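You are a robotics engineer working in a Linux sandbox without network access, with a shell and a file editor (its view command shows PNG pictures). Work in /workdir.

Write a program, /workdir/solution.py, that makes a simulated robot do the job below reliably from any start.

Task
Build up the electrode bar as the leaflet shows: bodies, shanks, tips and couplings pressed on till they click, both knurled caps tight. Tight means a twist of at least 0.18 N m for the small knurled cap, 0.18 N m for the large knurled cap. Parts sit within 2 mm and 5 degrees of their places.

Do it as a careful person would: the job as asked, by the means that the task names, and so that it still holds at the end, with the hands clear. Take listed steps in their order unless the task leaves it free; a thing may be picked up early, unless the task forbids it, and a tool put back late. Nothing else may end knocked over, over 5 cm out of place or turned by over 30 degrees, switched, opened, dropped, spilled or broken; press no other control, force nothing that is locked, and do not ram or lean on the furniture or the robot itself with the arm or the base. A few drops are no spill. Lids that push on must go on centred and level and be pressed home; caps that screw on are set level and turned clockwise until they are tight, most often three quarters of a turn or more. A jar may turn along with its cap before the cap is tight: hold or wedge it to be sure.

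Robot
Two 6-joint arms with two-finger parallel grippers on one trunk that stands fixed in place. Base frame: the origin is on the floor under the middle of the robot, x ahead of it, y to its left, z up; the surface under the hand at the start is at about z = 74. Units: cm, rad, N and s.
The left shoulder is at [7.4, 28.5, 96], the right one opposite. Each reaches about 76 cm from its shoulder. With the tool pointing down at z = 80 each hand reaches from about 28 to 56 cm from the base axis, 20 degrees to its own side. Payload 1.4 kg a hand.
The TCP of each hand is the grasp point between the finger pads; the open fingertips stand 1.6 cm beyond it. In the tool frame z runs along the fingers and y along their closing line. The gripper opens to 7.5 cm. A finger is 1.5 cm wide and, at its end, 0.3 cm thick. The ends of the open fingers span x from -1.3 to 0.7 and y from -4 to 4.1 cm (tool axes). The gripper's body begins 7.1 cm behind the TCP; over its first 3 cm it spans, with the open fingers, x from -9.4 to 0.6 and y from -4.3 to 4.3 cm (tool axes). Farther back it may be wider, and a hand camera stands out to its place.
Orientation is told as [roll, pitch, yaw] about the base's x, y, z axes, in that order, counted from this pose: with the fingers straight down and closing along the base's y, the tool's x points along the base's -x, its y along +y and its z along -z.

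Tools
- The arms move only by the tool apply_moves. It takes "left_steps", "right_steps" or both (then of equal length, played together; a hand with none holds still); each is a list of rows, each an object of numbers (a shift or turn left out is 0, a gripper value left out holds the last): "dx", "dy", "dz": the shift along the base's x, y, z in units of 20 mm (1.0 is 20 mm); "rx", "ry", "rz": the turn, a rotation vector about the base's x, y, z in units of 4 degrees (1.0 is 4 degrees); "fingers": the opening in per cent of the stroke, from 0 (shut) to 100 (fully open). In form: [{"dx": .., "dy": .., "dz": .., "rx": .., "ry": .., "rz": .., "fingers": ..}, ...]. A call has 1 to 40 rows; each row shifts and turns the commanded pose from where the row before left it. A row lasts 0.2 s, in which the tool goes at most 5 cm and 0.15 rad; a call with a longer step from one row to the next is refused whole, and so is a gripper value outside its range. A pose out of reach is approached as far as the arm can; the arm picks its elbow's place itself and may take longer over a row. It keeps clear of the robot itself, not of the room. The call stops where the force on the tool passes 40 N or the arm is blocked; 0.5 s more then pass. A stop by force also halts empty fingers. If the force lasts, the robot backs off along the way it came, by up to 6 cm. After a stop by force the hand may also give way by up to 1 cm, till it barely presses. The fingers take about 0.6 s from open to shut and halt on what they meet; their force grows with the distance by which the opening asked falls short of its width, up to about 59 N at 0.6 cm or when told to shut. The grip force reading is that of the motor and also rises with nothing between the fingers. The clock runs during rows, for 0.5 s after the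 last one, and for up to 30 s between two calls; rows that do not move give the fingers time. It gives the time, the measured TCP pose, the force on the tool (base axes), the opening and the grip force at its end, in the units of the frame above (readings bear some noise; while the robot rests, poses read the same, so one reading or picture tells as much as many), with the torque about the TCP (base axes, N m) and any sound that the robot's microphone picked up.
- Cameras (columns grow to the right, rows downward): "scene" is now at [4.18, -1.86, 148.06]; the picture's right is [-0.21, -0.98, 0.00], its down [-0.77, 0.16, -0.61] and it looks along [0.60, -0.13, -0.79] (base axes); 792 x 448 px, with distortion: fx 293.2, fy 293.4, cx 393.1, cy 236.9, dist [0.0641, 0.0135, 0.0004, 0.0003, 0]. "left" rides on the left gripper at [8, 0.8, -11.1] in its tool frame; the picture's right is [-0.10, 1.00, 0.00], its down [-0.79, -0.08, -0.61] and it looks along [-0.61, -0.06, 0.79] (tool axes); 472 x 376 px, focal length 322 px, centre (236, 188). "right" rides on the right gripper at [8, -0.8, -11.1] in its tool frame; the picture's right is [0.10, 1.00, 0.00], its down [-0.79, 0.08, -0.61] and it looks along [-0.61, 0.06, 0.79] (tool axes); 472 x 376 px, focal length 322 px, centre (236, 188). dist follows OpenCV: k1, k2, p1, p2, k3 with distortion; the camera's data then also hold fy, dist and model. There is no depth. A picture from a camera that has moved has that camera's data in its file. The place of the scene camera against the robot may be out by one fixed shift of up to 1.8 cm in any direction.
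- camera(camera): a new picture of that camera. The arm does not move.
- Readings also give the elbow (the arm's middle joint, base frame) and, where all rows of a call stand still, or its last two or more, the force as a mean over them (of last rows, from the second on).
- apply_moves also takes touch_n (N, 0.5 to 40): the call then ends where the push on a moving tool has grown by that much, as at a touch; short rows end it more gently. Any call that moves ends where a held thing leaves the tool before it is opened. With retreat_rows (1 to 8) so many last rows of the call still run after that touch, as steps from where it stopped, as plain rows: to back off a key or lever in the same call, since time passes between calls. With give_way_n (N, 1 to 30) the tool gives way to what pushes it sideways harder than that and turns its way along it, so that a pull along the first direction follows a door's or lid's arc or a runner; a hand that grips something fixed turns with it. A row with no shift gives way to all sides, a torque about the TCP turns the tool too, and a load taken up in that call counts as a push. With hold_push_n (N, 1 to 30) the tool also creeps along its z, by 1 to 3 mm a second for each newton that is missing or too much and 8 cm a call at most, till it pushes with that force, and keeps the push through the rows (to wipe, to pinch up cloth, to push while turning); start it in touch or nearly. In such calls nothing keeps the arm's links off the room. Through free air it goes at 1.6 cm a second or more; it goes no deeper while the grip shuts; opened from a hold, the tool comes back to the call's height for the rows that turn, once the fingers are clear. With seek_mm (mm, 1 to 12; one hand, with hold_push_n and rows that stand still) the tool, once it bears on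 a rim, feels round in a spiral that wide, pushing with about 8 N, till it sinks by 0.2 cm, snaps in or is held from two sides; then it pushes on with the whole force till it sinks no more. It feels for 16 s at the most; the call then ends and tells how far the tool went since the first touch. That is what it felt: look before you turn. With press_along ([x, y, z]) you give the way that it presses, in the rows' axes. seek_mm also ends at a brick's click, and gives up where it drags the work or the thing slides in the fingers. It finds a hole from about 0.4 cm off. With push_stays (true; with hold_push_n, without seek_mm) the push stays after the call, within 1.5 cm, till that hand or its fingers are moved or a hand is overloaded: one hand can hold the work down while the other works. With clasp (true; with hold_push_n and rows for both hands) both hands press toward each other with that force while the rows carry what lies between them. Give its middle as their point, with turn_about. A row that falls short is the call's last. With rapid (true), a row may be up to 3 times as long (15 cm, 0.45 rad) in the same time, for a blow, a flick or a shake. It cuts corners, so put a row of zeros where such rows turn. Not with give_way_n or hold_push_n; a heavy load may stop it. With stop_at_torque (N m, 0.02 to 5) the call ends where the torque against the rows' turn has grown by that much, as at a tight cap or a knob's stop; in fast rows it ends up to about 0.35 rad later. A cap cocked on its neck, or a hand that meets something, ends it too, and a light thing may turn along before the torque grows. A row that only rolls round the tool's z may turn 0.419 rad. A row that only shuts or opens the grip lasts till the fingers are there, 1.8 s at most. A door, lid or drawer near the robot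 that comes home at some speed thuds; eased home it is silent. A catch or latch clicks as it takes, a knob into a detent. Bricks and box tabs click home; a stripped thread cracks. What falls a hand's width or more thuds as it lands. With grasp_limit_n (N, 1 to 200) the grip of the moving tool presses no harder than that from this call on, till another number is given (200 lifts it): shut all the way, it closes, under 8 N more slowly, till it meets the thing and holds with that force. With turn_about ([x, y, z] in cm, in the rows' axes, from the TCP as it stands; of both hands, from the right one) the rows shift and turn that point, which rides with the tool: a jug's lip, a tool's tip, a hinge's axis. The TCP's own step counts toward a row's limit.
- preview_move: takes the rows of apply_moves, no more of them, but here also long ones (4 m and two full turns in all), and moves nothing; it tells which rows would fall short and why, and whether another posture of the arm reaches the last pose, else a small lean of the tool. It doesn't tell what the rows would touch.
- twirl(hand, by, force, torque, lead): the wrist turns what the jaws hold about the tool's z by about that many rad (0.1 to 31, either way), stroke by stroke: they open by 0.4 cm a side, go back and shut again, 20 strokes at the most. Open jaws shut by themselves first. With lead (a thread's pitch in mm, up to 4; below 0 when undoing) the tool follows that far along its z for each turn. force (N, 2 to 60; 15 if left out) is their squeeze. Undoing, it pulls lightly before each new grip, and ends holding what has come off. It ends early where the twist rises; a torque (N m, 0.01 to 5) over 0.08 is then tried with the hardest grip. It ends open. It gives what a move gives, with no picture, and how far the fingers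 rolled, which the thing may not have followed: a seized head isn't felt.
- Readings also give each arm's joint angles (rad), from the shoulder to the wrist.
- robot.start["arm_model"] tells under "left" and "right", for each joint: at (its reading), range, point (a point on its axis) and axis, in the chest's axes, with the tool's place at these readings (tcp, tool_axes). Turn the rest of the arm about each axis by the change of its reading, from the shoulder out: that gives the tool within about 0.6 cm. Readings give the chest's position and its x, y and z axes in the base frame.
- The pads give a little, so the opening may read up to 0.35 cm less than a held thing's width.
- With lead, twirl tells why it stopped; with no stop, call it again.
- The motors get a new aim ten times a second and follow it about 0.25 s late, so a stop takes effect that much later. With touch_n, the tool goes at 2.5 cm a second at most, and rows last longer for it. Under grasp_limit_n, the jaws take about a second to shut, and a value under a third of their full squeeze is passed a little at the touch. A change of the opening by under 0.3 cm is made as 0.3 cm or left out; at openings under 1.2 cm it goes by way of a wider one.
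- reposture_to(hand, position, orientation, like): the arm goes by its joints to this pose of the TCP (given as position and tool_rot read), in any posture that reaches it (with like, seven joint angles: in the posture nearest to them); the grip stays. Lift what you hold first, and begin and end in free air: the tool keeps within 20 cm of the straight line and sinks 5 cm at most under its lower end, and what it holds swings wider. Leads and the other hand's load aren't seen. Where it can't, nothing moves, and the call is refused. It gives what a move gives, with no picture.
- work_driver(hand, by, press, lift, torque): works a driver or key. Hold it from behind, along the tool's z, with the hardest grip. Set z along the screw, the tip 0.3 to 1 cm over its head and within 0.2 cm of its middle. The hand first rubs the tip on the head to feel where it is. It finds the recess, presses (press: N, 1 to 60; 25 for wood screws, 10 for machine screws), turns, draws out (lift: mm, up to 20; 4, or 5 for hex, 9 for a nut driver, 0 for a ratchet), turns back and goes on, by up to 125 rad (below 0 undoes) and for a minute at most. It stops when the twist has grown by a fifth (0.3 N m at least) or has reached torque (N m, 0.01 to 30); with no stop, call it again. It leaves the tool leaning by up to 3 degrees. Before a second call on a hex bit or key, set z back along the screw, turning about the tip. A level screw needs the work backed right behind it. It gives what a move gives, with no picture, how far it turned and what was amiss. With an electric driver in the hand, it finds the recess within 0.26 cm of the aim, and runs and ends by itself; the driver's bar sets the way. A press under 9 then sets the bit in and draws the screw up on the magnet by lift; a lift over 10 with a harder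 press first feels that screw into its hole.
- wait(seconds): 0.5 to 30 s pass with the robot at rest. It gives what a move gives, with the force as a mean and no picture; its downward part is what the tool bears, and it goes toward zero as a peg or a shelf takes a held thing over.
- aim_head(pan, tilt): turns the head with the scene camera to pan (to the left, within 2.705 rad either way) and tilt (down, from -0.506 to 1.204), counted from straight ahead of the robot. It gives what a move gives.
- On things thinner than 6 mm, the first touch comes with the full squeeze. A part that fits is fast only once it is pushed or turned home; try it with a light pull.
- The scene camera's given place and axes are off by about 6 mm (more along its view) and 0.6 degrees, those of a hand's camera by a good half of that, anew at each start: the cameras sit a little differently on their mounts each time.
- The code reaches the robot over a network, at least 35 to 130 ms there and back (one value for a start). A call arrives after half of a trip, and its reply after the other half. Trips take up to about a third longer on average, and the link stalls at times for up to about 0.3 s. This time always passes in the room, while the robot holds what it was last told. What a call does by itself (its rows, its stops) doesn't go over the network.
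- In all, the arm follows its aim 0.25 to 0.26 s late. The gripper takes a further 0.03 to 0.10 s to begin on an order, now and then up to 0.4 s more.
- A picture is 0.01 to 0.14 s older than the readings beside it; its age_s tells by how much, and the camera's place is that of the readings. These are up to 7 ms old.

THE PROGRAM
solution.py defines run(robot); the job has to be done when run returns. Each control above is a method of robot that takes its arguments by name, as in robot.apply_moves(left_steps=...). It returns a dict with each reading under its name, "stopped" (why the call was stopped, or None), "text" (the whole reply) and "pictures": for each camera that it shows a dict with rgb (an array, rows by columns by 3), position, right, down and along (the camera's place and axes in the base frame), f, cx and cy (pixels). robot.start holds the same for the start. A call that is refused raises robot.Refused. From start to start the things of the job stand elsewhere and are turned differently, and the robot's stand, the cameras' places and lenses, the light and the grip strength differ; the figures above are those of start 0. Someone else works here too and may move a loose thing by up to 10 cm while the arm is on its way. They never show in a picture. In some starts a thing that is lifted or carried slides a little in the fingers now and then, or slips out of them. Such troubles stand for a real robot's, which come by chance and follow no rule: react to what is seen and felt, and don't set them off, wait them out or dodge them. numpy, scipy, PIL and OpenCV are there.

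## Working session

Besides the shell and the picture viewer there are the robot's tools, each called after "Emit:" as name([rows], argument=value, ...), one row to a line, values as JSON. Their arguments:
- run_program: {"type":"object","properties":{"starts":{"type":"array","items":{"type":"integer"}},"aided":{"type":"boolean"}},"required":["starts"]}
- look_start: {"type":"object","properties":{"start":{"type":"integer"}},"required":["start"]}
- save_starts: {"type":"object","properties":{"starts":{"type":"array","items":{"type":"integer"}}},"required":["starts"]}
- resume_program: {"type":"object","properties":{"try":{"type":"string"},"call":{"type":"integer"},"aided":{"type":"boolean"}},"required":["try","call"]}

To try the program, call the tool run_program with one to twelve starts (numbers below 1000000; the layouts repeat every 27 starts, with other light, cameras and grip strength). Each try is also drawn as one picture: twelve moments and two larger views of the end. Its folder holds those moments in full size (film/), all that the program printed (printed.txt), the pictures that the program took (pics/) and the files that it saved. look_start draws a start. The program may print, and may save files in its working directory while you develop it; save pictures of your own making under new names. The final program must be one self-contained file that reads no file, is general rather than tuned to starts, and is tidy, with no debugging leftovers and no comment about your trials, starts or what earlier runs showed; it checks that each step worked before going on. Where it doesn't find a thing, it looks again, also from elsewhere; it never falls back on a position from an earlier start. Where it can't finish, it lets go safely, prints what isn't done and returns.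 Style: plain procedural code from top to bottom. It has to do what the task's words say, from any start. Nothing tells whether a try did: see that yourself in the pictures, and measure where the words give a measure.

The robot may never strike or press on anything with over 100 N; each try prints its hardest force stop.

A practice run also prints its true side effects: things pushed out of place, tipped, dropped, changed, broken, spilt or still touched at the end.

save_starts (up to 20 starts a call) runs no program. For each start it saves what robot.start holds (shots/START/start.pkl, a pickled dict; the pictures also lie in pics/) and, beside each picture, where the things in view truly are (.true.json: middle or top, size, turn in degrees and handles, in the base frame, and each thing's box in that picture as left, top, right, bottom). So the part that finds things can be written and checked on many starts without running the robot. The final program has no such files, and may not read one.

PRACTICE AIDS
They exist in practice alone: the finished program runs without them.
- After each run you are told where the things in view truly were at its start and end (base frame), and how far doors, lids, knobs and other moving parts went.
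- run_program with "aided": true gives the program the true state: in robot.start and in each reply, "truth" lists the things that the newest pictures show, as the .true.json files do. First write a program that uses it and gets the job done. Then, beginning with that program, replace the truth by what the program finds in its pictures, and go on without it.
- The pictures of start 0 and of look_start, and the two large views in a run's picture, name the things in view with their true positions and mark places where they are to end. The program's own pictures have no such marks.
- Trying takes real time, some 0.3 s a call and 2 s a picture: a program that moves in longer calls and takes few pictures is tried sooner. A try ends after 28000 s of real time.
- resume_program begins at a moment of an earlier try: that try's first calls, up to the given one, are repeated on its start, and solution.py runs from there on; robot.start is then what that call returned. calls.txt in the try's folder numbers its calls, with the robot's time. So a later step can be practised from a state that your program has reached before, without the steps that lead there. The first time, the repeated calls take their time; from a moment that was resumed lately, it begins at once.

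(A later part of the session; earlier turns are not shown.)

```bash
cd /workdir && cat src/p4_room.py src/p5_plan.py
```

```text
# ---------------------------------------------------------------------------------------------- room to move

MAP_CORNER, MAP_CELL, MAP_SIZE = np.array([10.0, -85.0]), 0.2, (450, 800)
MAP_RINGS = np.array([0, 0.2, 0.4, 0.6, 1.0, 1.4, 2.0])


def surface(piece, spacing):
    """Points spread over a convex piece."""
    shares = np.array([(i, j, 12 - i - j) for i in range(13) for j in range(13 - i)]) / 12
    points = np.vstack([piece, (shares @ piece[ConvexHull(piece).simplices]).reshape(-1, 3)])
    kept = []
    while len(points):
        kept.append(points[0])
        points = points[np.linalg.norm(points - points[0], axis=1) > 0.8 * spacing]
    return np.array(kept)


def hand_point_table():
    """Points on the shut hand: x, y, z, the side to which they open, and the room that they need."""
    rows = []
    for i, piece in enumerate(hand_pieces(0, True)):
        spacing, margin = (0.55, 0.12) if i < 2 else (1.2, 0.4) if i < 4 or i > 8 else (2.0, 0.7)
        rows += [(*point, (1 - 2 * (i % 2)) * (i < 6), margin) for point in surface(piece, spacing)]
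    return np.array(rows)


HAND_POINTS = hand_point_table()


def hand_points(gap):
    return HAND_POINTS[:, :3] + np.multiply.outer(gap, np.outer(HAND_POINTS[:, 3], [0, 0.5, 0])), HAND_POINTS[:, 4]


def carried(pos, rot, points):
    """Points given in a frame, for one pose of it or an array of poses."""
    return pos[..., None, :] + points @ np.swapaxes(rot, -1, -2)


def map_bench(without=()):
    """Maps the height of all that stands on the bench, and the highest within some distances."""
    heights = np.zeros(MAP_SIZE, np.float32)
    standing = [thing for thing in THINGS.values() if thing['state'] not in ('lost', 'held') and thing['name'] not in without]
    for piece in bar_pieces() + [piece for thing in standing for piece in pieces_of(dict(thing, sunk=0.0))]:
        cells = (piece[:, :2] - MAP_CORNER) / MAP_CELL
        low, high = np.clip([np.floor(cells.min(0)), np.ceil(cells.max(0)) + 1], 0, MAP_SIZE).astype(int)
        places = np.stack(np.meshgrid(*map(np.arange, low, high), indexing='ij'), -1) * MAP_CELL + MAP_CORNER
        sides, faces = ConvexHull(piece[:, :2]).equations, ConvexHull(piece).equations
        faces = faces[faces[:, 2] > 0.05]
        inside = (places @ sides[:, :2].T + sides[:, 2] < 0.05).all(-1)
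        top = ((places @ faces[:, :2].T + faces[:, 3]) / -faces[:, 2]).min(-1)
        window = heights[low[0]:high[0], low[1]:high[1]]
        window[:] = np.maximum(window, top * inside)
    WORLD['heights'] = np.stack([grown(heights, round(ring / MAP_CELL)) for ring in MAP_RINGS], -1)


def heights_at(points):
    index = np.clip(np.rint((points[..., :2] - MAP_CORNER) / MAP_CELL).astype(int), 0, np.array(MAP_SIZE) - 1)
    return index[..., 0], index[..., 1]


def in_sight(points, eyes):
    """Which points are not hidden from these eyes by what stands on the bench."""
    between = [points + step * unit(eyes - points) for step in (1.5, 3, 5)]
    return np.all([on_ray[..., 2] > WORLD['heights'][(*heights_at(on_ray), 0)] for on_ray in between], axis=0)


def room_of(points, margins):
    """For each point, how much more room it has than it needs: to the things, and to the bench."""
    rows, columns = heights_at(points)
    near = points[..., 2] < WORLD['heights'][rows, columns, -1] + 2
    above = points[near][:, 2:] - WORLD['heights'][rows[near], columns[near]]
    distance = np.full(near.shape, 2.0)
    distance[near] = np.hypot(np.maximum(above, 0), np.r_[0, MAP_RINGS[1:] + MAP_RINGS[:-1]] / 2).min(1) + 0.3 * np.minimum(above[:, 0], 0)
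    return np.array([distance, points[..., 2] - TABLE]) - margins


def hand_room(pos, rot, gap, load=None):
    points, margins = hand_points(gap)
    if load is not None:
        extra = carried(*load['grasp'], np.vstack(load['pieces'])[::3])
        points, margins = np.vstack([points, extra]), np.r_[margins, np.full(len(extra), 0.3)]
    return room_of(carried(pos, rot, points), margins).min(-1)


def motor_room(hand, pos, rot, q):
    """The spare room under the motor that stands out from the wrist."""
    link = about(2, -SIDE[hand] * q[..., 0]) @ about(1, q[..., 1:4].sum(-1))
    points = carried(pos - rot @ WRIST_TO_TCP, link, np.array(list(product((-5, -7.8), (-1.5, 1.5), [0]))))
    return (points[..., 2] - 3.7 - WORLD['heights'][(*heights_at(points), -1)]).min(-1)


def room_between_hands(pos, rot, gap, other_gap):
    """The spare room of a hand at poses given in the other hand's tool frame."""
    points, margins = hand_points(gap)
    points = carried(pos, rot, points).astype(np.float32)
    planes = [np.unique(ConvexHull(piece).equations.round(4), axis=0).astype(np.float32) for piece in hand_pieces(other_gap, True)]
    return (np.min([(points @ faces[:, :3].T + faces[:, 3]).max(-1) for faces in planes], axis=0) - margins).min(-1)


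def room_between_arms(hand, q, other_q):
    """The spare room between the arms' links."""
    links = []
    for name, angles in ((hand, q), (OTHER[hand], other_q)):
        _, rot, joints, _ = true_chain(name, angles)
        ends = np.vstack([joints[1:5], joints[4] + 6 * rot[:, 2]])
        links.append(np.vstack([np.linspace(a, b, 5) for a, b in zip(ends, ends[1:])]))
    return np.linalg.norm(links[0][:, None] - links[1], axis=2).min() - 13


def relative(frame, pos, rot):
    """Poses as seen from a frame."""
    return (pos - frame[0]) @ frame[1], frame[1].T @ rot


def compose(frame, pos, rot):
    return frame[0] + (frame[1] @ pos[..., None])[..., 0], frame[1] @ rot


def inverted(pos, rot):
    return -pos @ rot, rot.T


def backed(pos, rot, distance):
    """Tool poses drawn back along the fingers."""
    return pos - distance * rot[..., 2], rot


def room_on_the_way(hand, stations):
    """The spare room as the hand's joints move evenly from station to station."""
    arm, other = ARM[hand], ARM[OTHER[hand]]
    angles = [readings_for(hand, *station) for station in stations]
    angles = np.vstack([np.linspace(a, b, int(np.abs(b - a).max() / 0.04) + 2) for a, b in zip(angles, angles[1:])])
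    pos, rot = (np.array(column) for column in zip(*(true_chain(hand, q)[:2] for q in angles)))
    room = np.minimum(hand_room(pos, rot, arm['gap'], THINGS.get(arm['held'])).min(0), motor_room(hand, pos, rot, angles))
    if np.linalg.norm(pos - pose(OTHER[hand])[0], axis=1).min() < 50:
        room = np.minimum(room, room_between_hands(*relative(pose(OTHER[hand]), pos, rot), arm['gap'], other['gap']))
    return np.minimum(room, [room_between_arms(hand, q, other['q']) for q in angles])


def parking(hand):
    return np.array([20, 48 * SIDE[hand], 100.0]), tool_rotation(0.5 * SIDE[hand])


def lifted(hand, station):
    """Stations above or behind a station that the arm reaches, the nearest first."""
    pos, rot = station
    inward = unit(np.array([6, 30 * SIDE[hand], pos[2]]) - pos)
    options = [pos + shift for shift in (6 * UP, -6 * rot[:, 2], 6 * UP + 5 * inward, 12 * UP + 4 * inward, 10 * UP + 12 * inward)]
    return [[]] + [[(option, rot)] for option in options if ease(hand, option, rot) > -0.2]


def shunned(hand, pos, rot):
    """A cost for poses like those in which something has gone wrong."""
    return sum(3 * (np.linalg.norm((pos - at)[:, :2], axis=1) < 5) * np.exp(-2 * ((rot - turned) ** 2).sum((1, 2)))
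               for name, at, turned in WORLD['failed'] if name == hand)


def set_fingers(hand, gap):
    """Opens or shuts an empty hand, after drawing it back till the fingers have room for that."""
    gaps = np.linspace(ARM[hand]['gap'], gap, 6)
    for _ in range(4):
        if min(hand_room(*pose(hand), between)[0] for between in gaps) > 0.5:
            break
        must(move(hand, *backed(*pose(hand), 1.8), step=1.0))
    must(stay(hand, 1, gap))


def travel(hand, pos, rot, gap=None):
    """Takes the hand to a pose by a way that is clear."""
    WORLD['aim'] = (hand, pos, rot)
    if gap is not None and abs(gap - ARM[hand]['gap']) > 0.3:
        set_fingers(hand, gap)
    arm, start, goal = ARM[hand], pose(hand), (pos, rot)
    home = [(np.array([30, 22 * SIDE[hand], 96.0]), tool_rotation(-0.3 * SIDE[hand]))]
    ways = [first + between + last for between in ([], home) for first in lifted(hand, start) for last in lifted(hand, goal)]
    best = (-np.inf, [], 0.0)
    for way in sorted(ways, key=lambda way: sum(1 + 3 * (station is home[0]) + 3 * (ease(hand, *station) < 0.2) for station in way)):
        room = room_on_the_way(hand, [start, *way, goal])
        ramp = 0.15 * np.arange(len(room))
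        needed = np.minimum(1.25, np.minimum(room[0] + ramp, room[-1] + ramp[::-1]))
        best = max(best, ((room - needed).min(), way, (room - np.minimum(needed, 0.4 * needed)).min()), key=lambda option: option[0])
        if best[0] > -0.1:
            break
    if best[2] < -0.35:
        raise Trouble(f'the {hand} hand has no clear way')
    angles = [arm['q']] + [readings_for(hand, *station) for station in (*best[1], goal)]
    arm['trim'] = np.zeros(6)
    must(play(hand, [step for a, b in zip(angles, angles[1:]) for step in jointwise(hand, a, b)] + [command_for(hand, angles[-1])]))
    arrive(hand, angles[-1], np.clip(angles[-1] - angles[-2], -JOINT_LAG, JOINT_LAG))


def park(hand):
    if np.linalg.norm(pose(hand)[0] - parking(hand)[0]) > 4:
        travel(hand, *parking(hand))


def viewpoint(hand, points, distance, earlier=(), gap=0.0):
    """The tool pose from which the hand's camera shows these points best, and from another side than before."""
    yaw, lean, roll, ray = (a.ravel() for a in np.meshgrid(np.arange(-160, 161, 16), np.arange(-24, 49, 12), (-15, 0, 15), (0.25, 0.45)))
    rot = tool_rotation(*np.radians([yaw, lean, roll]))
    rays = (rot @ np.stack([-np.sin(ray), 0 * ray, np.cos(ray)], -1)[..., None])[..., 0]
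    mount, target = ARM[hand]['mount'], points.mean(0)
    rot, rays, far = np.tile(rot, (3, 1, 1)), np.tile(rays, (3, 1)), np.repeat([1, 1.25, 1.6], len(rot))
    eyes = target - distance * far[:, None] * rays
    pos = eyes - rot @ mount[0]
    spare_reach = ease(hand, pos, rot)
    reached = (spare_reach > 0.2) & (pos[:, 0] > 20)
    pos, rot, rays, far, eyes, spare_reach = (a[reached] for a in (pos, rot, rays, far, eyes, spare_reach))
    camera = dict(WORLD['lens'][hand], pos=mount[0], rot=mount[1])
    mask = grown(paint(np.zeros(camera['size'], np.uint8), camera, hand_pieces(gap, False)), 10)
    shown = unmasked(framed(mask), project(camera, (points - pos[:, None]) @ rot)) & in_sight(points, eyes[:, None])
    cost = 5 * (1 - shown.mean(1)) + 2 * (far - 1) + 3 * np.maximum(0.8 + rays[:, 2], 0) + shunned(hand, pos, rot)
    cost += 0.15 * np.linalg.norm(readings_for(hand, pos, rot) - ARM[hand]['q'], axis=1) + 1.5 * np.maximum(0.5 - spare_reach, 0)
    for view in earlier:
        cost += 1.2 * np.exp(-(np.linalg.norm(rays - unit(target - view['pos']), axis=1) / 0.4) ** 2)
        cost += 0.5 * np.exp(-(np.linalg.norm(rot[:, :, 1] - view['tools'][view['name']][1][:, 1], axis=1) / 0.7) ** 2) if view['name'] == hand else 0
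    for i in np.argsort(cost)[:200]:
        if min(hand_room(pos[i], rot[i], max(gap, 3), THINGS.get(ARM[hand]['held']))) > 1.0 and pos[i][2] > TABLE + 7:
            return pos[i], rot[i]
    raise Trouble(f'the {hand} hand finds no place to look from')


# ---------------------------------------------------------------------------------------------- planning

BACK_OFF = 3.5
REGRIP_COST = 2.0
CHANCE = np.random.default_rng(0)
SLANTS = np.radians([0, 10, 20, 30, 40, 48, 55, 68, 90, 112, 125, 138, -12, -25, -40, -48, -55, -68, -90, -112, -125, -138])
ALL_ROUND, LEVEL = np.radians(np.arange(0, 360, 10)), np.radians([90, -90])
PAD = np.array([[0.5, 0, 1.6], [-0.65, 0, 1.6], [-3.1, 0, -1.2], [0.6, 0, -1.2]])


def grip_drum(thing):
    """The stretch of a part that the fingers take: its low end, its high end and its radius."""
    return thing['drums'][-1] - [0, 0.4, 0] if 'pin' in thing['name'] else max(thing['drums'], key=lambda drum: drum[2])


def grasps_of(thing):
    """The ways to hold a part: its pose in the tool frame, the slant of its axis there, and a cost."""
    low, high, radius = grip_drum(thing)
    axis_points = np.arange(low + 0.025, high, 0.05)
    grasps = []
    for slant in SLANTS:
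        rot = about(1, slant + np.pi)
        across = rot[:, 0] * np.sign(rot[2, 0])
        overhang = ((PAD[:2] - [-0.15, 0, 1.6]) @ across).max()
        steep = abs(slant) > 0.8
        for beyond in np.unique(np.minimum((0.85, 0.6, 0.3), thing['radius'] - 0.15)) if steep else (0.7,):
            options = []
            for level in np.arange(high + 0.2, low - 0.1, -max(0.25, (high - low) / 12)):
                pos = np.array([-0.15, 0, 1.6 - ((beyond - overhang) / across[2] if steep else 0.62)]) - level * rot[:, 2]
                x, _, z = (pos + axis_points[:, None] * rot[:, 2]).T
                touching = axis_points[(z < 1.6) & (x < 0.5) & (x > -0.6 - 0.9 * (1.55 - z))]
                clear = 'pin' not in thing['name'] or ((PAD - pos) @ rot[:, 2]).min() > low + 0.35
                if len(touching) >= (12 if radius > 0.5 else 6) and touching.max() - level < 2.6 and clear:
                    cost = 2.5 * max(0, 1.35 - 0.05 * len(touching))
                    cost += steep * (0.2 * abs(touching.mean() - thing['length'] / 2) + 2 * max(0.7 - beyond, 0))
                    options.append(dict(pose=(pos, rot), slant=slant, level=level, width=2 * radius, cost=cost))
            if options:
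                best = int(np.argmin([option['cost'] + 0.01 * abs(option['level'] - high + 1.2) for option in options]))
                grasps += [options[i] for i in sorted({0, best // 3, 2 * best // 3, best, (best + len(options)) // 2})]
    return grasps


def present_grasp(thing):
    return dict(pose=thing['grasp'], slant=np.inf, level=0.0, width=ARM[holder_of(thing)]['gap'] + 0.1, cost=0.0)


def askew(grasp):
    return abs(grasp[1][1, 2]) > 0.2


def holds(hand, places, grasps, lift, turns=ALL_ROUND, dip=0.0):
    """For each place of a part, each grasp and each turn round its axis: the cost, the tool's pose and the opening.

    The hand must be able to lift the part by so much, and its shut fingers must have room to dip by so much.
    In the grasp that it has now, the fingertips may meet the bench a little before the part does.
    """
    frames = np.array([place['rot'] if place['rot'][2, 2] > 0.9 else axis_frame(place['rot'][:, 2]) for place in places])[:, None, None] @ about(2, turns)
    shift, spin = (np.array(column)[:, None] for column in zip(*(inverted(*grasp['pose']) for grasp in grasps)))
    pos, rot = compose((np.array([place['pos'] for place in places])[:, None, None], frames), shift, spin)
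    cost, gaps = np.full(pos.shape[:3], np.inf), np.zeros(pos.shape[:3])
    index = np.nonzero((rot[..., 2, 2] < -0.5) & (np.abs(rot[..., 2, 1]) < 0.4))
    p, r = pos[index], rot[index]
    spare_reach = np.min([ease(hand, p, r), ease(hand, p + lift * UP, r) + 0.1, ease(hand, *backed(p, r, BACK_OFF)) + 0.1], axis=0)
    index, spare_reach = tuple(i[spare_reach > 0] for i in index), spare_reach[spare_reach > 0]
    p, r, width = pos[index], rot[index], np.array([grasp['width'] for grasp in grasps])[index[1]]
    leeway = np.array([0.6 * np.isinf(grasp['slant']) for grasp in grasps])[index[1]]
    base = 2 * np.maximum(1 - spare_reach, 0) ** 2 + 6 * np.maximum(0.4 - spare_reach, 0)
    base += 2 * (1 + r[:, 2, 2]) + 6 * r[:, 2, 1] ** 2 + shunned(hand, p, r)
    todo = np.ones(len(p), bool)
    for spare, extra in ((1.3, 0), (0.7, 0.8)):
        gap = np.maximum(width + spare, 1.3)
        things, bench = np.full((2, len(p)), -1.0)
        things[todo], bench[todo] = hand_room(p[todo], r[todo], gap[todo])
        scrape, bench = 3 * np.maximum(0.25 - bench, 0), bench + leeway
        clear = (things > 0) & (bench > 0)
        things[clear] = np.minimum(things[clear], hand_room(*backed(p[clear], r[clear], 0.5 * BACK_OFF), gap[clear])[0])
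        things[clear] = np.minimum(things[clear], hand_room(p[clear] - dip * UP, r[clear], width[clear])[0] + 0.15)
        total = base + extra + 5 * np.maximum(0.6 - things, 0) ** 2 + scrape
        better = (things > 0) & (bench > 0) & (total < cost[index])
        chosen = tuple(i[better] for i in index)
        cost[chosen], gaps[chosen] = total[better], gap[better]
        todo = (np.minimum(things, 3 * bench) > -0.4) & (np.minimum(things, 3 * bench) < 0.3)
    return dict(hand=hand, grasps=grasps, cost=cost + np.array([[grasp['cost']] for grasp in grasps]), pos=pos, rot=rot, gap=gaps)


def hold_in(table, place, grasp, turn_index=None):
    """One hold out of a table, at its best turn unless one is given."""
    at = place, grasp, table['cost'][place, grasp].argmin() if turn_index is None else turn_index
    return dict(hand=table['hand'], grasp=table['grasps'][grasp], cost=table['cost'][at], gap=table['gap'][at],
                tool=(table['pos'][at], table['rot'][at]))


def skin_of(thing):
    return carried(thing['pos'], thing['rot'], np.vstack([surface(piece, 0.3) for piece in thing['pieces']]))


def rate_grips(thing, pos, rot, _):
    """For tool poses round a part: the cost of shutting the fingers there, the spare room, the centred place and the width."""
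    x, y, z = np.moveaxis((skin_of(thing) - pos[:, None]) @ rot, -1, 0)
    between = (z < 1.6) & (x < 0.7) & (x > -0.85 - 0.9 * (1.6 - z))
    sides = np.array([(y * between).min(1), (y * between).max(1)])
    pos, width = pos + sides.mean(0)[:, None] * rot[..., 1], np.ptp(sides, axis=0)
    room = np.min([hand_room(pos, rot, width + 0.8)[0], *hand_room(*backed(pos, rot, 2), width + 0.8), STROKE - 0.8 - width], axis=0)
    skew = np.arcsin(np.minimum(np.abs(rot[..., 1] @ thing['rot'][:, 2]), 1))
    cost = 2 * np.sin(2 * skew) + (0.5 + 20 * abs(thing['rot'][2, 2])) * skew + 6 * rot[:, 2, 1] ** 2
    return cost + 30 * np.maximum(-0.1 - hand_room(pos, rot, width)[1], 0), room, pos, width


def rate_pushes(thing, pos, rot, shift):
    """The same for shut fingers that go along a part's axis. They should be square to it, and not lead with their slanted backs."""
    room = np.min([hand_room(pos + share * shift, rot, 0.0) for share in np.linspace(0, 1, 4)], axis=(0, 1))
    ahead = unit(shift) @ rot
    return 8 * ahead[:, 2] ** 2 + 2 * np.maximum(-ahead[:, 0], 0), room, pos, np.zeros(len(pos))


def bred(hand, thing, levels, shift, rate):
    """The best hold that comes of random ones, from which the hand can go on by a shift.

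    Each is the tool's yaw, lean and roll, a point of the part's axis between two levels, and that point's place on the pads.
    """
    low, high = np.array([(-4, -0.6, -0.8, levels[0], -1.0, -0.3), (4, 1.15, 0.8, levels[1], 0.4, 1.2)])
    tries = CHANCE.uniform(low, high, (60000, 6))
    for scatter in (0.06, 0.04, 0.03, 0.02, 0.01, 0):
        rot = tool_rotation(*tries[:, :3].T)
        pos = thing['pos'] + tries[:, 3:4] * thing['rot'][:, 2] - tries[:, 4:5] * rot[..., 0] - (1.6 - tries[:, 5:]) * rot[..., 2]
        spare_reach = np.minimum(ease(hand, pos, rot), ease(hand, pos + shift, rot))
        kept = np.flatnonzero(spare_reach > -0.3)[:2500]
        if not len(kept):
            return dict(cost=np.inf)
        tries, rot, spare_reach = tries[kept], rot[kept], spare_reach[kept]
        cost, room, pos, width = rate(thing, pos[kept], rot, shift)
        depth = np.min([tries[:, 5], 0.5 - tries[:, 4], (tries[:, 4] + 0.6 + 0.9 * tries[:, 5]) / 1.35], axis=0)
        depth += 0.4 * ((width > thing['length']) | (width == 0))
        cost += 2 * np.maximum(1 - spare_reach, 0) ** 2 + 30 * np.maximum(0.35 - spare_reach, 0) + 20 * np.maximum(0.6 - depth, 0) ** 2
        cost += 8 * np.maximum(0.5 - room, 0) ** 2 + 30 * np.maximum(-room, 0)
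        cost += 0.3 * np.abs(tries[:, 3] - np.mean(levels)) + shunned(hand, pos, rot)
        order = np.argsort(cost)[:60]
        tries = np.vstack([tries[order], np.clip(CHANCE.normal(np.tile(tries[order], (25, 1)), scatter * (high - low)), low, high)])
    i = order[0]
    print('  bred', rate.__name__, hand, 'cost %.1f reach %.2f room %.2f depth %.2f width %.1f' % (cost[i], spare_reach[i], room[i], depth[i], width[i]), fmt(np.degrees(tries[0, :3])), fmt(tries[0, 3:]))  #D
    grasp = dict(pose=relative((pos[i], rot[i]), thing['pos'], thing['rot']), slant=np.nan, level=tries[0, 3], width=width[i])
    possible = room[i] > -0.11 and spare_reach[i] > 0.15 and depth[i] > 0.08
    return dict(hand=hand, grasp=grasp, cost=cost[i] if possible else np.inf, gap=width[i] + 0.8, tool=(pos[i], rot[i]))


def cheapest(options):
    return min(options, key=lambda option: option['cost'])


def rough_hold(thing):
    """A hold that only serves to get a part out of a tight spot or in from afar. It may be askew or by the ends."""
    low, high, _ = grip_drum(thing)
    levels = max(low, thing['sunk']) + 0.4, high - 0.4
    return cheapest(bred(hand, thing, levels, lift_of(thing) * UP, rate_grips) for hand in ARM)


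def sliding_hold(thing, distance):
    """Where the shut fingers stand to slide a lying part along its axis. The cost is mostly that of taking it afterwards."""
    along = np.sign(distance) * thing['rot'][:, 2]
    if min(room_of(skin_of(thing) + step * along, 0.0)[0].min() for step in np.arange(1, abs(distance) + 1)) < 0:
        return dict(cost=np.inf)
    behind, shift = -2.0 if distance > 0 else thing['length'] + 2, (abs(distance) + 1.5) * along
    hold = cheapest(bred(hand, thing, (behind, behind), shift, rate_pushes) for hand in ARM)
    return dict(hold, shift=shift, cost=1 + hold['cost'] / 2 + rough_hold(dict(thing, pos=thing['pos'] + abs(distance) * along))['cost'])


def free_places(thing):
    """The part at poses in which it could rest on the bench with room round it, and a cost for each."""
    grid = np.stack(np.meshgrid(np.arange(27, 68, 3.0), np.arange(-57, 57, 3.0)), -1).reshape(-1, 2)
    inside = -(grid @ WORLD['floor'][:, :2].T + WORLD['floor'][:, 2]).max(1)
    taken = cv2.distanceTransform((WORLD['heights'][..., 0] == 0).astype(np.uint8), cv2.DIST_L2, 3) * MAP_CELL
    room = taken[heights_at(grid)] - thing['length'] / 2
    costs = 0.2 * np.maximum(5 - inside, 0) + 0.25 * np.maximum(4 - room, 0) + 0.008 * np.linalg.norm(grid - middle_of(thing)[:2], axis=1)
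    spots = [i for i in np.argsort(costs) if inside[i] > 0 and room[i] > 1.5][:90]
    if not spots:
        raise Trouble(f"there is no free place for the {thing['name']}")
    rests = [(rot, height, 3.0 * stands(thing)) for rot, height in thing['rests'][1::2]]
    rests += [(about(2, yaw), thing['length'] / 2, 0.0) for yaw in ALL_ROUND[:18:2] if stands(thing)]
    places = [placed(thing, np.r_[grid[i], TABLE + height], rot) for i in spots for rot, height, _ in rests]
    return places, np.array([costs[i] + extra for i in spots for *_, extra in rests])


def lever(pos, rot):
    """How far the wrist's first joint is to the side of a tool that pushes down."""
    return np.linalg.norm((rot @ (WRIST_TO_TCP + [0, 0, WRIST]))[..., :2], axis=-1)


def pressing_hold(thing):
    """The hold in which a part on the bar is best pushed down."""
    map_bench([thing['name']])
    grasps, options = [grasp for grasp in grasps_of(thing) if abs(grasp['slant']) < 0.9], []
    for hand in ARM:
        table = holds(hand, [thing], grasps, 0, dip=0.6)
        table['cost'] += 0.25 * lever(table['pos'], table['rot'])
        options.append(hold_in(table, 0, table['cost'][0].min(1).argmin()))
    return cheapest(options)


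def turning_hold(thing):
    """The hold from which a cap is best turned clockwise, and the angle of the stroke."""
    map_bench([thing['name']])
    grasps, options = [grasp for grasp in grasps_of(thing) if abs(grasp['slant']) < 0.6], []
    for hand in ARM:
        table = holds(hand, [thing], grasps, 0, dip=0.6)
        for steps in (3, 6, 9, 12):
            worst = np.max([np.roll(table['cost'][0], i, 1) for i in range(steps + 1)], axis=0)
            worst += np.array([[2 * abs(grasp['slant']) + 12 / steps] for grasp in grasps])
            hold = hold_in(table, 0, *np.unravel_index(worst.argmin(), worst.shape))
            options.append((dict(hold, cost=worst.min()), ALL_ROUND[steps]))
    return min(options, key=lambda option: option[0]['cost'])


def lift_of(thing):
    """How far a part must be lifted to come free."""
    seat = seat_of(thing['name'])
    return 2 + (seat['entries'][0] if np.linalg.norm((thing['pos'] - seat['pos'])[:2]) < 1 else thing['sunk'])


def plan(thing, seat, holder):
    """The next leg of the cheapest way to get a part to its seat: the hold that takes it, the one that leaves it, and where."""
    map_bench([thing['name']])
    grasps = grasps_of(thing) + ([present_grasp(thing)] if holder else [])
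    picks = [holds(hand, [thing], grasps, lift_of(thing)) for hand in ARM]
    rise, dip = (0.0, 0.4) if STEPS[thing['name']][3] else (0.5, 0.4) if 'tube' in thing['name'] else (0.4, 0.0)
    finals = [holds(hand, [dict(seat, pos=seat['pos'] + rise * UP)], grasps, seat['entries'][0] + 1.5, dip=dip) for hand in ARM]
    pick_cost, final_cost = (np.array([table['cost'][0].min(1) for table in tables]) for tables in (picks, finals))
    if holder:
        pick_cost[:] = np.inf
        pick_cost[list(ARM).index(holder), -1] = 0
        final_cost[:, -1] += np.inf if askew(thing['grasp']) else 0
    h, g = np.unravel_index(np.argmin(pick_cost + final_cost), pick_cost.shape)
    best = dict(cost=pick_cost[h, g] + final_cost[h, g], pick=hold_in(picks[h], 0, g), drop=hold_in(finals[h], 0, g), place=None)
    onward = final_cost.min()
    if best['cost'] > pick_cost.min() + onward + REGRIP_COST + 1:
        places, place_cost = free_places(thing)
        resting = np.min([holds(hand, places[::13], grasps, 2, LEVEL)['cost'].min((0, 2)) for hand in ARM], axis=0)
        slants = np.array([grasp['slant'] for grasp in grasps])
        scores = [np.where(slants == slant, cost + np.minimum(resting, 20), np.inf) for cost in (*pick_cost, *final_cost) for slant in set(slants)]
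        useful = sorted({int(score.argmin()) for score in scores if np.isfinite(score.min())})
        tables = [holds(hand, places, [grasps[g] for g in useful], 2, LEVEL) for hand in ARM]
        rest_cost = np.array([table['cost'].min(2) for table in tables])
        to_go = (rest_cost + final_cost[:, None, useful]).min((0, 2))
        for _ in range(3):
            leaving = rest_cost + (to_go + place_cost)[:, None] + REGRIP_COST
            to_go = np.minimum(to_go, (rest_cost + leaving.min(1, keepdims=True)).min((0, 2)))
        total, onward = leaving + pick_cost[:, None, useful], (to_go + place_cost).min()
        h, p, g = np.unravel_index(np.argmin(total), total.shape)
        if total[h, p, g] < best['cost']:
            best = dict(cost=total[h, p, g], pick=hold_in(picks[h], 0, useful[g]), drop=hold_in(tables[h], p, g), place=places[p])
    if not holder and best['cost'] > onward + 8:
        rough = rough_hold(thing)
        if rough['cost'] > 9 and abs(thing['rot'][2, 2]) < 0.3:
            rough = cheapest([rough, sliding_hold(thing, 6), sliding_hold(thing, -6)])
        if rough['cost'] + onward + REGRIP_COST + 3 < best['cost']:
            best.update(cost=rough['cost'], pick=rough)
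    return best
```

```bash
cd /workdir && cat src/p6_look.py
```

```text
# ---------------------------------------------------------------------------------------------- looking round

def wake(robot):
    WORLD.update(robot=robot, lens={}, clicks=0, popped=False, failed=[], sweeps=0)
    for name, shape in SHAPES.items():
        THINGS[name] = dict(shape, name=name, state='lost', pos=np.zeros(3), rot=np.eye(3), sunk=0.0,
                            upset=False, examined=False, misses=[], misfits=0, presses=0, turned=0.0)
    for hand in SIDE:
        ARM[hand] = dict(offset=np.zeros(6), base=(np.zeros(3), np.eye(3)), mount=nominal_mount(hand), sightings=[], calibrated=False,
                         slack=np.zeros(6), trim=np.zeros(6), held=None, weight=0.0, bearing=np.zeros(3), arrivals=20)
    note(robot.start)
    for hand, arm in ARM.items():
        arm['command'] = arm['read']
        view = make_view(hand, robot.start['pictures'][hand])
        WORLD['lens'][hand] = dict(f=view['f'], centre=view['centre'], dist=None, size=view['image'].shape[:2])
        fit_mount(hand, [view])


def look(hand, points, distance, earlier=(), gap=0.0):
    """Takes a picture of these points with an empty hand."""
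    park(OTHER[hand])
    for _ in range(4):
        station = viewpoint(hand, points, distance, earlier, gap)
        try:
            travel(hand, *station, gap)
        except Trouble:
            WORLD['failed'].append(WORLD['aim'])
            continue
        stay(hand, 1)
        return photograph(hand)
    raise Trouble(f"the {hand} hand can't get to a place to look from")


def patch(middle, half):
    """Points on the bench round a place."""
    steps = np.linspace(-half, half, 5)
    return np.array([(middle[0] + x, middle[1] + y, TABLE + 1.5) for x in steps for y in steps])


def nearer_hand(point):
    return 'left' if point[1] > 0 else 'right'


def find_furniture(scene):
    """Finds the leaflet and the holders in a picture from the head."""
    place_view(scene)
    for name in FURNITURE:
        THINGS[name]['state'] = 'lost'
    for name in FURNITURE:
        search([name], [scene])
    map_bench()


def calibrate_hand(hand):
    """Looks at the bar from several sides to learn where the hand truly is. Gives the pictures."""
    arm, views = ARM[hand], []
    line = np.stack(np.meshgrid((-3, 3), np.linspace(-16, 16, 9), [BAR_TOP]), -1).reshape(-1, 3)
    for distance, gap in ((33, 7.5), (28, 1.4), (26, 3.5), (26, 1.4), (30, 1.4), (34, 1.4), (24, 2.5), (32, 2.5), (28, 2.5)):
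        near = line[line[:, 1] * SIDE[hand] > (-20 if distance > 29 else -5)]
        views.append(look(hand, carried(*WORLD['bar'], near), distance, views, gap))
        fit_mount(hand, views)
        place_view(views[-1])
        sight_bar(views[-1], arm_mask(views[-1], 6))
        calibrate()
        arm['calibrated'] = len(arm['sightings']) > 3
        if arm['calibrated']:
            return views
    raise Trouble(f"the {hand} hand can't be calibrated")


def shows(view, points):
    """Which of these points a picture shows well."""
    near = np.linalg.norm(points - view['pos'], axis=1) < 48
    return near & unmasked(framed(arm_mask(view, 10)), project(view, points)) & in_sight(points, view['pos'])


def sweep(hand, views):
    """Adds pictures till each free spot of the bench on this hand's side is in two of them."""
    x, y = np.meshgrid(np.arange(29, 77, 2.5), WORLD['bar'][0][1] + np.arange(-47.5, 46, 2.5))
    spots = np.stack([x, y, np.full(x.shape, TABLE + 1.2)], -1).reshape(-1, 3)
    spots = spots[(spots[:, 1] * SIDE[hand] > 0) & in_reach(spots, 72)]
    spots = spots[WORLD['heights'][(*heights_at(spots), 2)] < TABLE + 1]
    near = np.linalg.norm(spots[:, None] - spots, axis=2) < 13
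    shown = [shows(view, spots) for view in views]
    need = 2.0 - sum(shown, np.zeros(len(spots)))
    for _ in range(12):
        wanted = near @ np.maximum(need, 0) ** 2
        if wanted.max() < 7:
            return
        chosen = near[wanted.argmax()] & (need > 0)
        earlier = [view for view, seen in zip(views, shown) if seen[chosen].mean() > 0.5]
        views.append(look(hand, spots[chosen], (30, 25, 35)[WORLD['sweeps'] % 3], earlier))
        shown.append(shows(views[-1], spots))
        need -= np.maximum(shown[-1], 0.4 * chosen)


def review(view):
    """Loose things are lost where a picture shows the bare bench in their place, and nothing of their colour near it."""
    bare = (evidence(view, 'bench') > 0) & (arm_mask(view) == 0)
    for thing in THINGS.values():
        distance = np.linalg.norm(middle_of(thing) - view['pos'])
        if thing['state'] == 'loose' and thing['name'] != 'leaflet' and distance < 36 and in_picture(view, middle_of(thing), -2):
            area = paint(np.zeros(bare.shape, np.uint8), view, pieces_of(thing))
            left = (evidence(view, thing['colour']) > 0)[grown(area, int(view['f'] / distance)) > 0].sum()
            if bare[area > 0].mean() > 0.6 and left < 0.25 * area.sum():
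                print('  review lost', thing['name'], off_truth(thing), snap(view, thing))  #D
                thing['state'] = 'lost'


def look_round():
    """Turns the head till it sees the bar. Gives that picture."""
    for pan in (-0.1, -0.5, 0.3):
        note(WORLD['robot'].aim_head(pan=pan, tilt=0.98))
        scene = photograph('scene')
        if find_bar(scene):
            return scene
    raise Trouble('the bar is nowhere to be seen')


def survey():
    """Calibrates both hands and finds everything on the bench."""
    for hand in ('right', 'left'):
        must(play(hand, jointwise(hand, ARM[hand]['q'], readings_for(hand, *parking(hand)))))
    scene, views = look_round(), []
    find_furniture(scene)
    for hand in ARM:
        views += calibrate_hand(hand)
        for view in views:
            place_view(view)
        find_furniture(scene)
        sweep(hand, views)
    for name in FURNITURE:
        THINGS[name].update(settle(THINGS[name], views + [scene]))
    search(list(STEPS), views)
    found = [middle_of(thing)[:2] for thing in THINGS.values() if thing['state'] == 'loose' and thing['name'] != 'leaflet']
    WORLD['floor'] = ConvexHull(np.vstack(found + [bar_pieces()[1][:, :2]])).equations
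    for thing in map(THINGS.get, lost_things()):
        with suppress(Trouble):
            if thing['state'] == 'lost':
                find_again(thing)
    map_bench()


def lost_things():
    return [name for name, thing in THINGS.items() if thing['state'] == 'lost' and name != 'leaflet']


def find_again(thing):
    """Looks for a lost thing where it was last, then round that place, then all over the bench."""
    last = middle_of(THINGS['black holder'] if 'tube' in thing['name'] and not thing['pos'].any() else thing)
    views = []
    map_bench()
    for half, distance in ((6, 22), (12, 32), (12, 28)) if last[0] > 20 else ():
        views.append(look(nearer_hand(last), patch(last, half), distance, views))
        review(views[-1])
        thing['upset'] |= len(views) == 3
        search(lost_things(), views)
        if thing['state'] != 'lost':
            return
    for hand in ARM:
        park(hand)
    find_furniture(photograph('scene'))
    WORLD['sweeps'] += 1
    for hand in (nearer_hand(last), OTHER[nearer_hand(last)]):
        sweep(hand, views)
        thing['upset'] |= WORLD['sweeps'] > 1
        search(lost_things(), views)
        if thing['state'] != 'lost':
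            return
    raise Trouble(f"the {thing['name']} is nowhere to be seen")


def examine(thing):
    """Takes close looks at a loose part, till it is plain how it lies. If it isn't there, it is lost."""
    views = []
    for _ in range(3):
        map_bench()
        points = np.vstack(pieces_of(thing))[::7]
        views.append(look(nearer_hand(points[0]), points + 0.3 * UP, 19, views))
        review(views[-1])
        found = settle(thing, views)
        print('  examine', fmt(middle_of(found)), 'fit %.2f seen %.2f lead %.2f' % (found['fit'], found['seen'], found['lead']), off_truth(found), snap(views[-1], found))  #D
        plain = found['fit'] > 0.5 and found['seen'] > 0.4
        if plain:
            thing.update(found, state='loose', examined=True)
        sure = found['lead'] > 0.1 and (len(views) > 1 or thing['sunk'] or not near_blocks(points))
        if sure if plain else found['seen'] > 0.4:
            break
    if not plain:
        thing.update(state='lost', misses=thing['misses'] + [middle_of(thing)])
    search(lost_things(), views)
```

```bash
cd /workdir && sed -n 1,270p src/p7_act.py
```

```text
# ---------------------------------------------------------------------------------------------- handling

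def raised(station, height):
    return station[0] + height * UP, station[1]


def track(thing):
    """Sets a held part's pose from its hand's."""
    thing['pos'], thing['rot'] = compose(pose(holder_of(thing)), *thing['grasp'])
    return thing


def tool_for(thing, grasp, near):
    """The tool pose that holds the part by this grasp, turned round its axis as little as can be from a given one."""
    axis = (near[1] @ grasp[1])[:, 2]
    tilt = np.cross(axis, thing['rot'][:, 2])
    rot = turn(unit(tilt) * angle_between(axis, thing['rot'][:, 2])) @ near[1]
    return thing['pos'] - rot @ grasp[0], rot


def between_fingers(tool, thing):
    """The part's pose in the tool frame, once the fingers have centred it. Taken askew, it is likely to stay so."""
    pos, rot = relative(tool, thing['pos'], thing['rot'])
    if askew((pos, rot)):
        return pos, rot
    return pos * [1, 0, 1], about(1, np.arctan2(rot[0, 2], rot[2, 2]))


def slipped_out(thing):
    return ARM[holder_of(thing)]['gap'] < 2 * thing['drums'][:, 2].min() - 0.35


def measure_held(thing, view, least=0.0):
    """Finds how a part sits in the fingers, from the picture of the hand that holds it. A shift under the least is none."""
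    if slipped_out(thing):
        raise Trouble(f"the {thing['name']} has slipped out")
    tool = view['tools'][view['name']]
    track(thing)
    mask = clutter(view, thing)[0]
    if thing['colour'] != 'ceramic':
        mask &= ~arm_mask(view, 4) | grown(mask & ~arm_mask(view, 4), 6)
    both = np.kron(np.eye(2), tool[1])
    prior = both @ spread(0.25, 0.08, 0.25, 0.01, 0.05, 0.01) @ both.T

    def fitted(start):
        guesses = [start, refine(start, view, prior, (0.4, 0.25, 0.15), mask)]
        return max((sharpen(guess, view, prior, start, 0 * mask) for guess in guesses), key=lambda guess: guess['fit'])

    found = fitted(thing)
    usual = found['fit']  #D
    if found['fit'] < 0.72 and thing['colour'] == 'copper':
        pads = tool[0] + 0.7 * tool[1][:, 2]
        for angle, slip in product((0, 0.25, -0.25, 0.5, -0.5, 0.75, -0.75), (0, 0.6, -0.6)):
            swing = turn(angle * tool[1][:, 1])
            other = fitted(dict(thing, pos=pads + swing @ (thing['pos'] + slip * thing['rot'][:, 2] - pads), rot=swing @ thing['rot']))
            if other['fit'] > max(found['fit'] + 0.16, 0.72) and (angle == 0 or abs(facing(other, view)) < 0.97):
                found = dict(other, fit=other['fit'] - 0.16)
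    print('  held %.2f' % usual, fmt(change_of(thing, found)[:3] @ tool[1]), '%.1fdeg' % np.degrees(change_of(thing, found)[3:] @ tool[1][:, 1]), off_truth(found), snap(view, found), 'ANEW %.2f' % found['fit'] if found['fit'] != usual else '')  #D
    if found['fit'] > 0.7 and wrong_end(found, view):
        found = end_for_end(found)
    if found['fit'] > 0.5 and np.linalg.norm(found['pos'] - thing['pos']) >= least:
        thing['grasp'] = relative(tool, found['pos'], found['rot'])
        if angle_between(found['rot'][:, 2], thing['rot'][:, 2]) > 0.2:
            raise Trouble(f"the {thing['name']} sits another way in the fingers")


def ahead_of_fingers(thing, view):
    """A loose part as the picture of a hand just over it shows it. The hand may be higher or lower than it is thought to be."""
    prior, options = resting_prior(thing, 0.2, 0.3), []
    for lift in (0.0, -0.5, 0.5):
        guess = dict(thing, pos=thing['pos'] + lift * UP)
        rough = refine(guess, view, prior)
        found = dict(sharpen(rough, view, prior, guess, arm_mask(view)), rough=rough['fit'])
        options.append(dict(found, merit=found['rough'] + found['fit'] - 0.35 * np.sum(change_of(thing, found)[:3] ** 2 * [1, 1, 2])))
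    return max(options, key=lambda option: option['merit'])


def over_seat(thing, view, bar):
    """The part as it best fits a picture at each height at which it may stand over its seat. Till it is pressed, it may lean."""
    seat, mask, prior = seat_of(thing['name'], bar), arm_mask(view), spread(0.08, 0.08, 0.08, 0.02, 0.02, 0.1)
    leans = [np.eye(3)] + [turn(0.085 * about(2, yaw)[0]) for yaw in ALL_ROUND[::4] if thing['name'].endswith(('body', 'shank'))]
    best = []
    for lift in np.arange(-0.3, seat['entries'][0] + 0.3, 0.3):
        sunk = max(seat['sunk'] - lift, 0.0) * (seat['sunk'] > 0)
        guesses = [dict(seat, pos=seat['pos'] + lift * UP, rot=lean @ seat['rot'], sunk=sunk, lift=lift) for lean in leans]
        found = [refine(guess, view, prior, (0.25, 0.15, 0.15), mask) if thing['colour'] == 'yellow'
                 else sharpen(guess, view, prior, guess, mask) for guess in guesses]
        best.append(max(found, key=lambda guess: guess['fit'] - 40 * (1 - guess['rot'][2, 2])))
    print('  over', fmt([guess['fit'] for guess in best[:8]]), '%.2f' % best[1]['seen'], fmt(change_of(seat, best[1])[:3]), off_truth(thing), snap(view, best[1]))  #D
    return best, np.array([guess['fit'] * (guess['seen'] > 0.3) for guess in best])


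def take(thing, hold):
    """Shuts a hand on a part, after a last look at it from between the fingers."""
    hand, arm = hold['hand'], ARM[hold['hand']]
    park(OTHER[hand])
    map_bench()
    travel(hand, *backed(*hold['tool'], BACK_OFF), hold['gap'])
    reach(hand, *backed(*hold['tool'], BACK_OFF), 0.3)
    view = photograph(hand)
    if thing['state'] == 'loose':
        found = ahead_of_fingers(thing, view)
        print('  take %.2f %.2f' % (found['rough'], found['fit']), fmt(change_of(thing, found)[:3]), off_truth(found), snap(view, found))  #D
        hidden = behind_blocks(skin_of(thing), view['pos']).mean() > 0.5
        found, there = (thing, True) if hidden else (found, found['rough'] > 0.4 and found['merit'] > 1.0)
    else:
        bar = local_bar(view)
        found = dict(thing)
        found['pos'], found['rot'] = compose(bar, *relative(WORLD['bar'], thing['pos'], thing['rot']))
        there = thing['state'] != 'set' or over_seat(thing, view, bar)[1][:5].max() > 0.5
    if not there:
        thing['examined'] = False
        raise Trouble(f"the {thing['name']} isn't between the fingers")
    tool = tool_for(found, hold['grasp']['pose'], hold['tool'])
    rough, width = np.isnan(hold['grasp']['slant']), hold['grasp']['width']
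    on_bench = rough and hand_room(*hold['tool'], width)[1] < 0.15
    reach(hand, *backed(*tool, 1.5), 0.2, step=1.0)
    reach(hand, *raised(tool, 0.4 * on_bench), 0.16, step=0.4, height=0.7)
    if on_bench:
        show(hand, 'over', tool)  #D
        must(bear_down(hand, tool, 2.0))
        show(hand, 'down', tool)  #D
    grasp = between_fingers(pose(hand), found)
    must(stay(hand, 1, 0.0, grasp_limit_n=20 if askew(grasp) else 200))
    show(hand, 'shut %.2f' % width, tool)  #D
    if not (2 * thing['drums'][:, 2].min() if rough else width) - 0.3 < arm['gap'] < width + 0.3 + rough:
        thing.update(examined=False, upset=True, state='lost' if arm['gap'] < 0.3 else thing['state'])
        back_away(hand, max(hold['gap'], arm['gap'] + 0.9))
        raise Trouble(f"the fingers didn't close on the {thing['name']}")
    thing['grasp'] = grasp
    arm.update(held=thing['name'], bearing=grasp[0] + grasp[1] @ thing['middle'])


def loosen(hand, gap, push=0.0):
    """Eases off to a light push and opens the fingers."""
    arm = ARM[hand]
    arm.update(weight=0.0, trim=np.zeros(6))
    eased = command_for(hand, arm['q'], -push)
    play(hand, straight(arm['command'], eased, 1.0) + [eased])
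    stay(hand, 1, gap)


def back_away(hand, gap, push=0.0):
    """Lets go and draws the fingers back."""
    ARM[hand]['held'] = None
    loosen(hand, gap, push)
    move(hand, *backed(*pose(hand), BACK_OFF), step=1.0)


def pick(thing, hold):
    hand = hold['hand']
    take(thing, hold)
    height = lift_of(thing)
    thing.update(state='held', sunk=0.0)
    ARM[hand]['weight'] = weight_of(thing)
    must(move(hand, *raised(pose(hand), height), step=0.8, pause=2))
    measure_held(thing, photograph(hand))


def slide(thing, hold):
    """Pushes a lying part along the bench with the shut fingers."""
    hand, (pos, rot) = hold['hand'], hold['tool']
    park(OTHER[hand])
    map_bench()
    travel(hand, *backed(pos, rot, BACK_OFF), 0.0)
    reach(hand, pos, rot, 0.2, step=0.5, height=1.0)
    show(hand, 'behind', (pos, rot))  #D
    thing.update(pos=thing['pos'] + hold['shift'] - 1.5 * unit(hold['shift']), examined=False)
    must(move(hand, pos + hold['shift'], rot, step=0.3, pause=2))
    show(hand, 'slid', (pos + hold['shift'], rot))  #D
    must(move(hand, *backed(pos + hold['shift'] - unit(hold['shift']), rot, 1.0), step=0.5))
    must(move(hand, *backed(*pose(hand), BACK_OFF), step=1.0))


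def set_down(thing, hold, place):
    """Puts a held part on the bench, to be taken anew."""
    hand = hold['hand']
    travel(hand, *raised(hold['tool'], 2))
    reach(hand, *raised(hold['tool'], 2), 0.3)
    measure_held(thing, photograph(hand))
    tool = tool_for(place, thing['grasp'], hold['tool'])
    reach(hand, *raised(tool, 0.7), 0.2, step=0.8)
    must(move(hand, *raised(tool, -0.5), step=0.3, pause=1))
    show(hand, 'down', tool)  #D
    middle = middle_of(track(thing))
    thing.update(placed(thing, np.r_[middle[:2], middle_of(place)[2]], place['rot']), state='loose', examined=False)
    thing['upset'] |= askew(thing['grasp']) or stands(thing)
    back_away(hand, hold['gap'])


def put_aside(thing):
    """Puts a held part on a free place, if its hand gets to one."""
    map_bench()
    places, costs = free_places(thing)
    table = holds(holder_of(thing), places, [present_grasp(thing)], 2)
    costs = costs + table['cost'][:, 0].min(1)
    if np.isfinite(costs.min()):
        set_down(thing, hold_in(table, costs.argmin(), 0), places[costs.argmin()])
        thing['upset'] = True


def local_bar(view):
    """The bar's pose as a hand's picture shows it. Near this posture it cancels what the arm's model misses."""
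    mask = arm_mask(view, 4)
    for thing in THINGS.values():
        if thing['state'] != 'lost' and thing['name'] != 'leaflet':
            mask |= grown(paint(np.zeros_like(mask), view, pieces_of(track(thing) if holder_of(thing) else thing)), 4)
    camera = sight_bar(view, mask)
    if camera is None:
        print('  no sighting')  #D
        return WORLD['bar']
    calibrate()
    place_view(view)
    pos, rot = compose((view['pos'], view['rot']), *inverted(camera['pos'], camera['rot']))
    lengthwise = (pos - WORLD['bar'][0]) @ rot[:, 1]
    trust = 1 / (1 + (camera['doubt'] / 0.4) ** 2 + (lengthwise / 0.4) ** 4)
    return pos - (1 - trust) * lengthwise * rot[:, 1], rot


CAP_PITCH, CAP_TURNS, TIGHT = 0.15, 2.4, 0.3
OFFSETS = np.stack(np.meshgrid(*[np.linspace(-0.8, 0.8, 41)] * 2, [0.0]), -1)[:, :, 0]


def bear_down(hand, station, force, farthest=np.inf):
    """Pushes straight down with about this force, at a pose in which the held part is stopped. The command may go so far beyond it."""
    path = straight(ARM[hand]['command'], command_for(hand, readings_for(hand, *station), -force), 0.7)
    path = path[:1] + [command for command in path[1:] if np.linalg.norm(command[0] - station[0]) < farthest]
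    return play(hand, path + path[-1:] * 4)


def snug(thing):
    return thing['name'].endswith(('tip', 'coupling'))


def peck(thing, hold, seat, entry):
    """Lowers a held part from just over a rim. Gives where it lands and how high over its seat. A snug one needs a push to start."""
    hand = hold['hand']
    tool = tool_for(seat, thing['grasp'], hold['tool'])
    reach(hand, *raised(tool, entry + 0.55), 0.09, thing['grasp'][0], 0.3)
    before = track(thing)['pos'] - seat['pos']  #D
    must(move(hand, *raised(tool, max(entry - 1.0, -0.3)), step=0.2, pause=1))
    landing = track(thing)['pos']
    for force in (6, 11) if snug(thing) else ():
        must(bear_down(hand, pose(hand), force, 8.5))
    print('  peck', entry, fmt((seat['pos'] - seat_of(thing['name'])['pos'])[:2]), 'from', fmt(before), 'to', fmt(track(thing)['pos'] - seat['pos']), 'F', fmt(ARM[hand]['force']))  #D
    return landing, track(thing)['pos'][2] - seat['pos'][2]


def draw_up(thing, seat, entry):
    """Lifts a held part straight off a rim, and looks whether it has shifted in the fingers."""
    hand = holder_of(thing)
    ARM[hand]['trim'] = np.zeros(6)
    must(move(hand, *raised(pose(hand), max(entry + 0.6 - (track(thing)['pos'] - seat['pos'])[2], 0.4)), step=0.4, pause=1))
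    measure_held(thing, photograph(hand), 0.13)


def feel_for(thing, hold, seat, entry):
    """Tries a held part on a rim till it goes in, each time where the opening is now most likely. Gives the seat as found."""
    ahead = unit(np.cross(hold['tool'][1][:, 1], UP))
    limit = entry - 0.45
    if snug(thing):
        limit = peck(thing, hold, dict(seat, pos=seat['pos'] + 0.6 * np.cross(UP, ahead)), entry)[1] - 0.28
        draw_up(thing, seat, entry)
    belief = (1 + ((OFFSETS ** 2).sum(-1) - 0.4 * (OFFSETS @ ahead) ** 2) / 0.25 ** 2) ** -2.5
    for _ in range(30):
        likely = np.unravel_index(cv2.GaussianBlur(belief, (0, 0), 2.5).argmax(), belief.shape)
        aim = dict(seat, pos=seat['pos'] + OFFSETS[likely])
        landing, height = peck(thing, hold, aim, entry)
```

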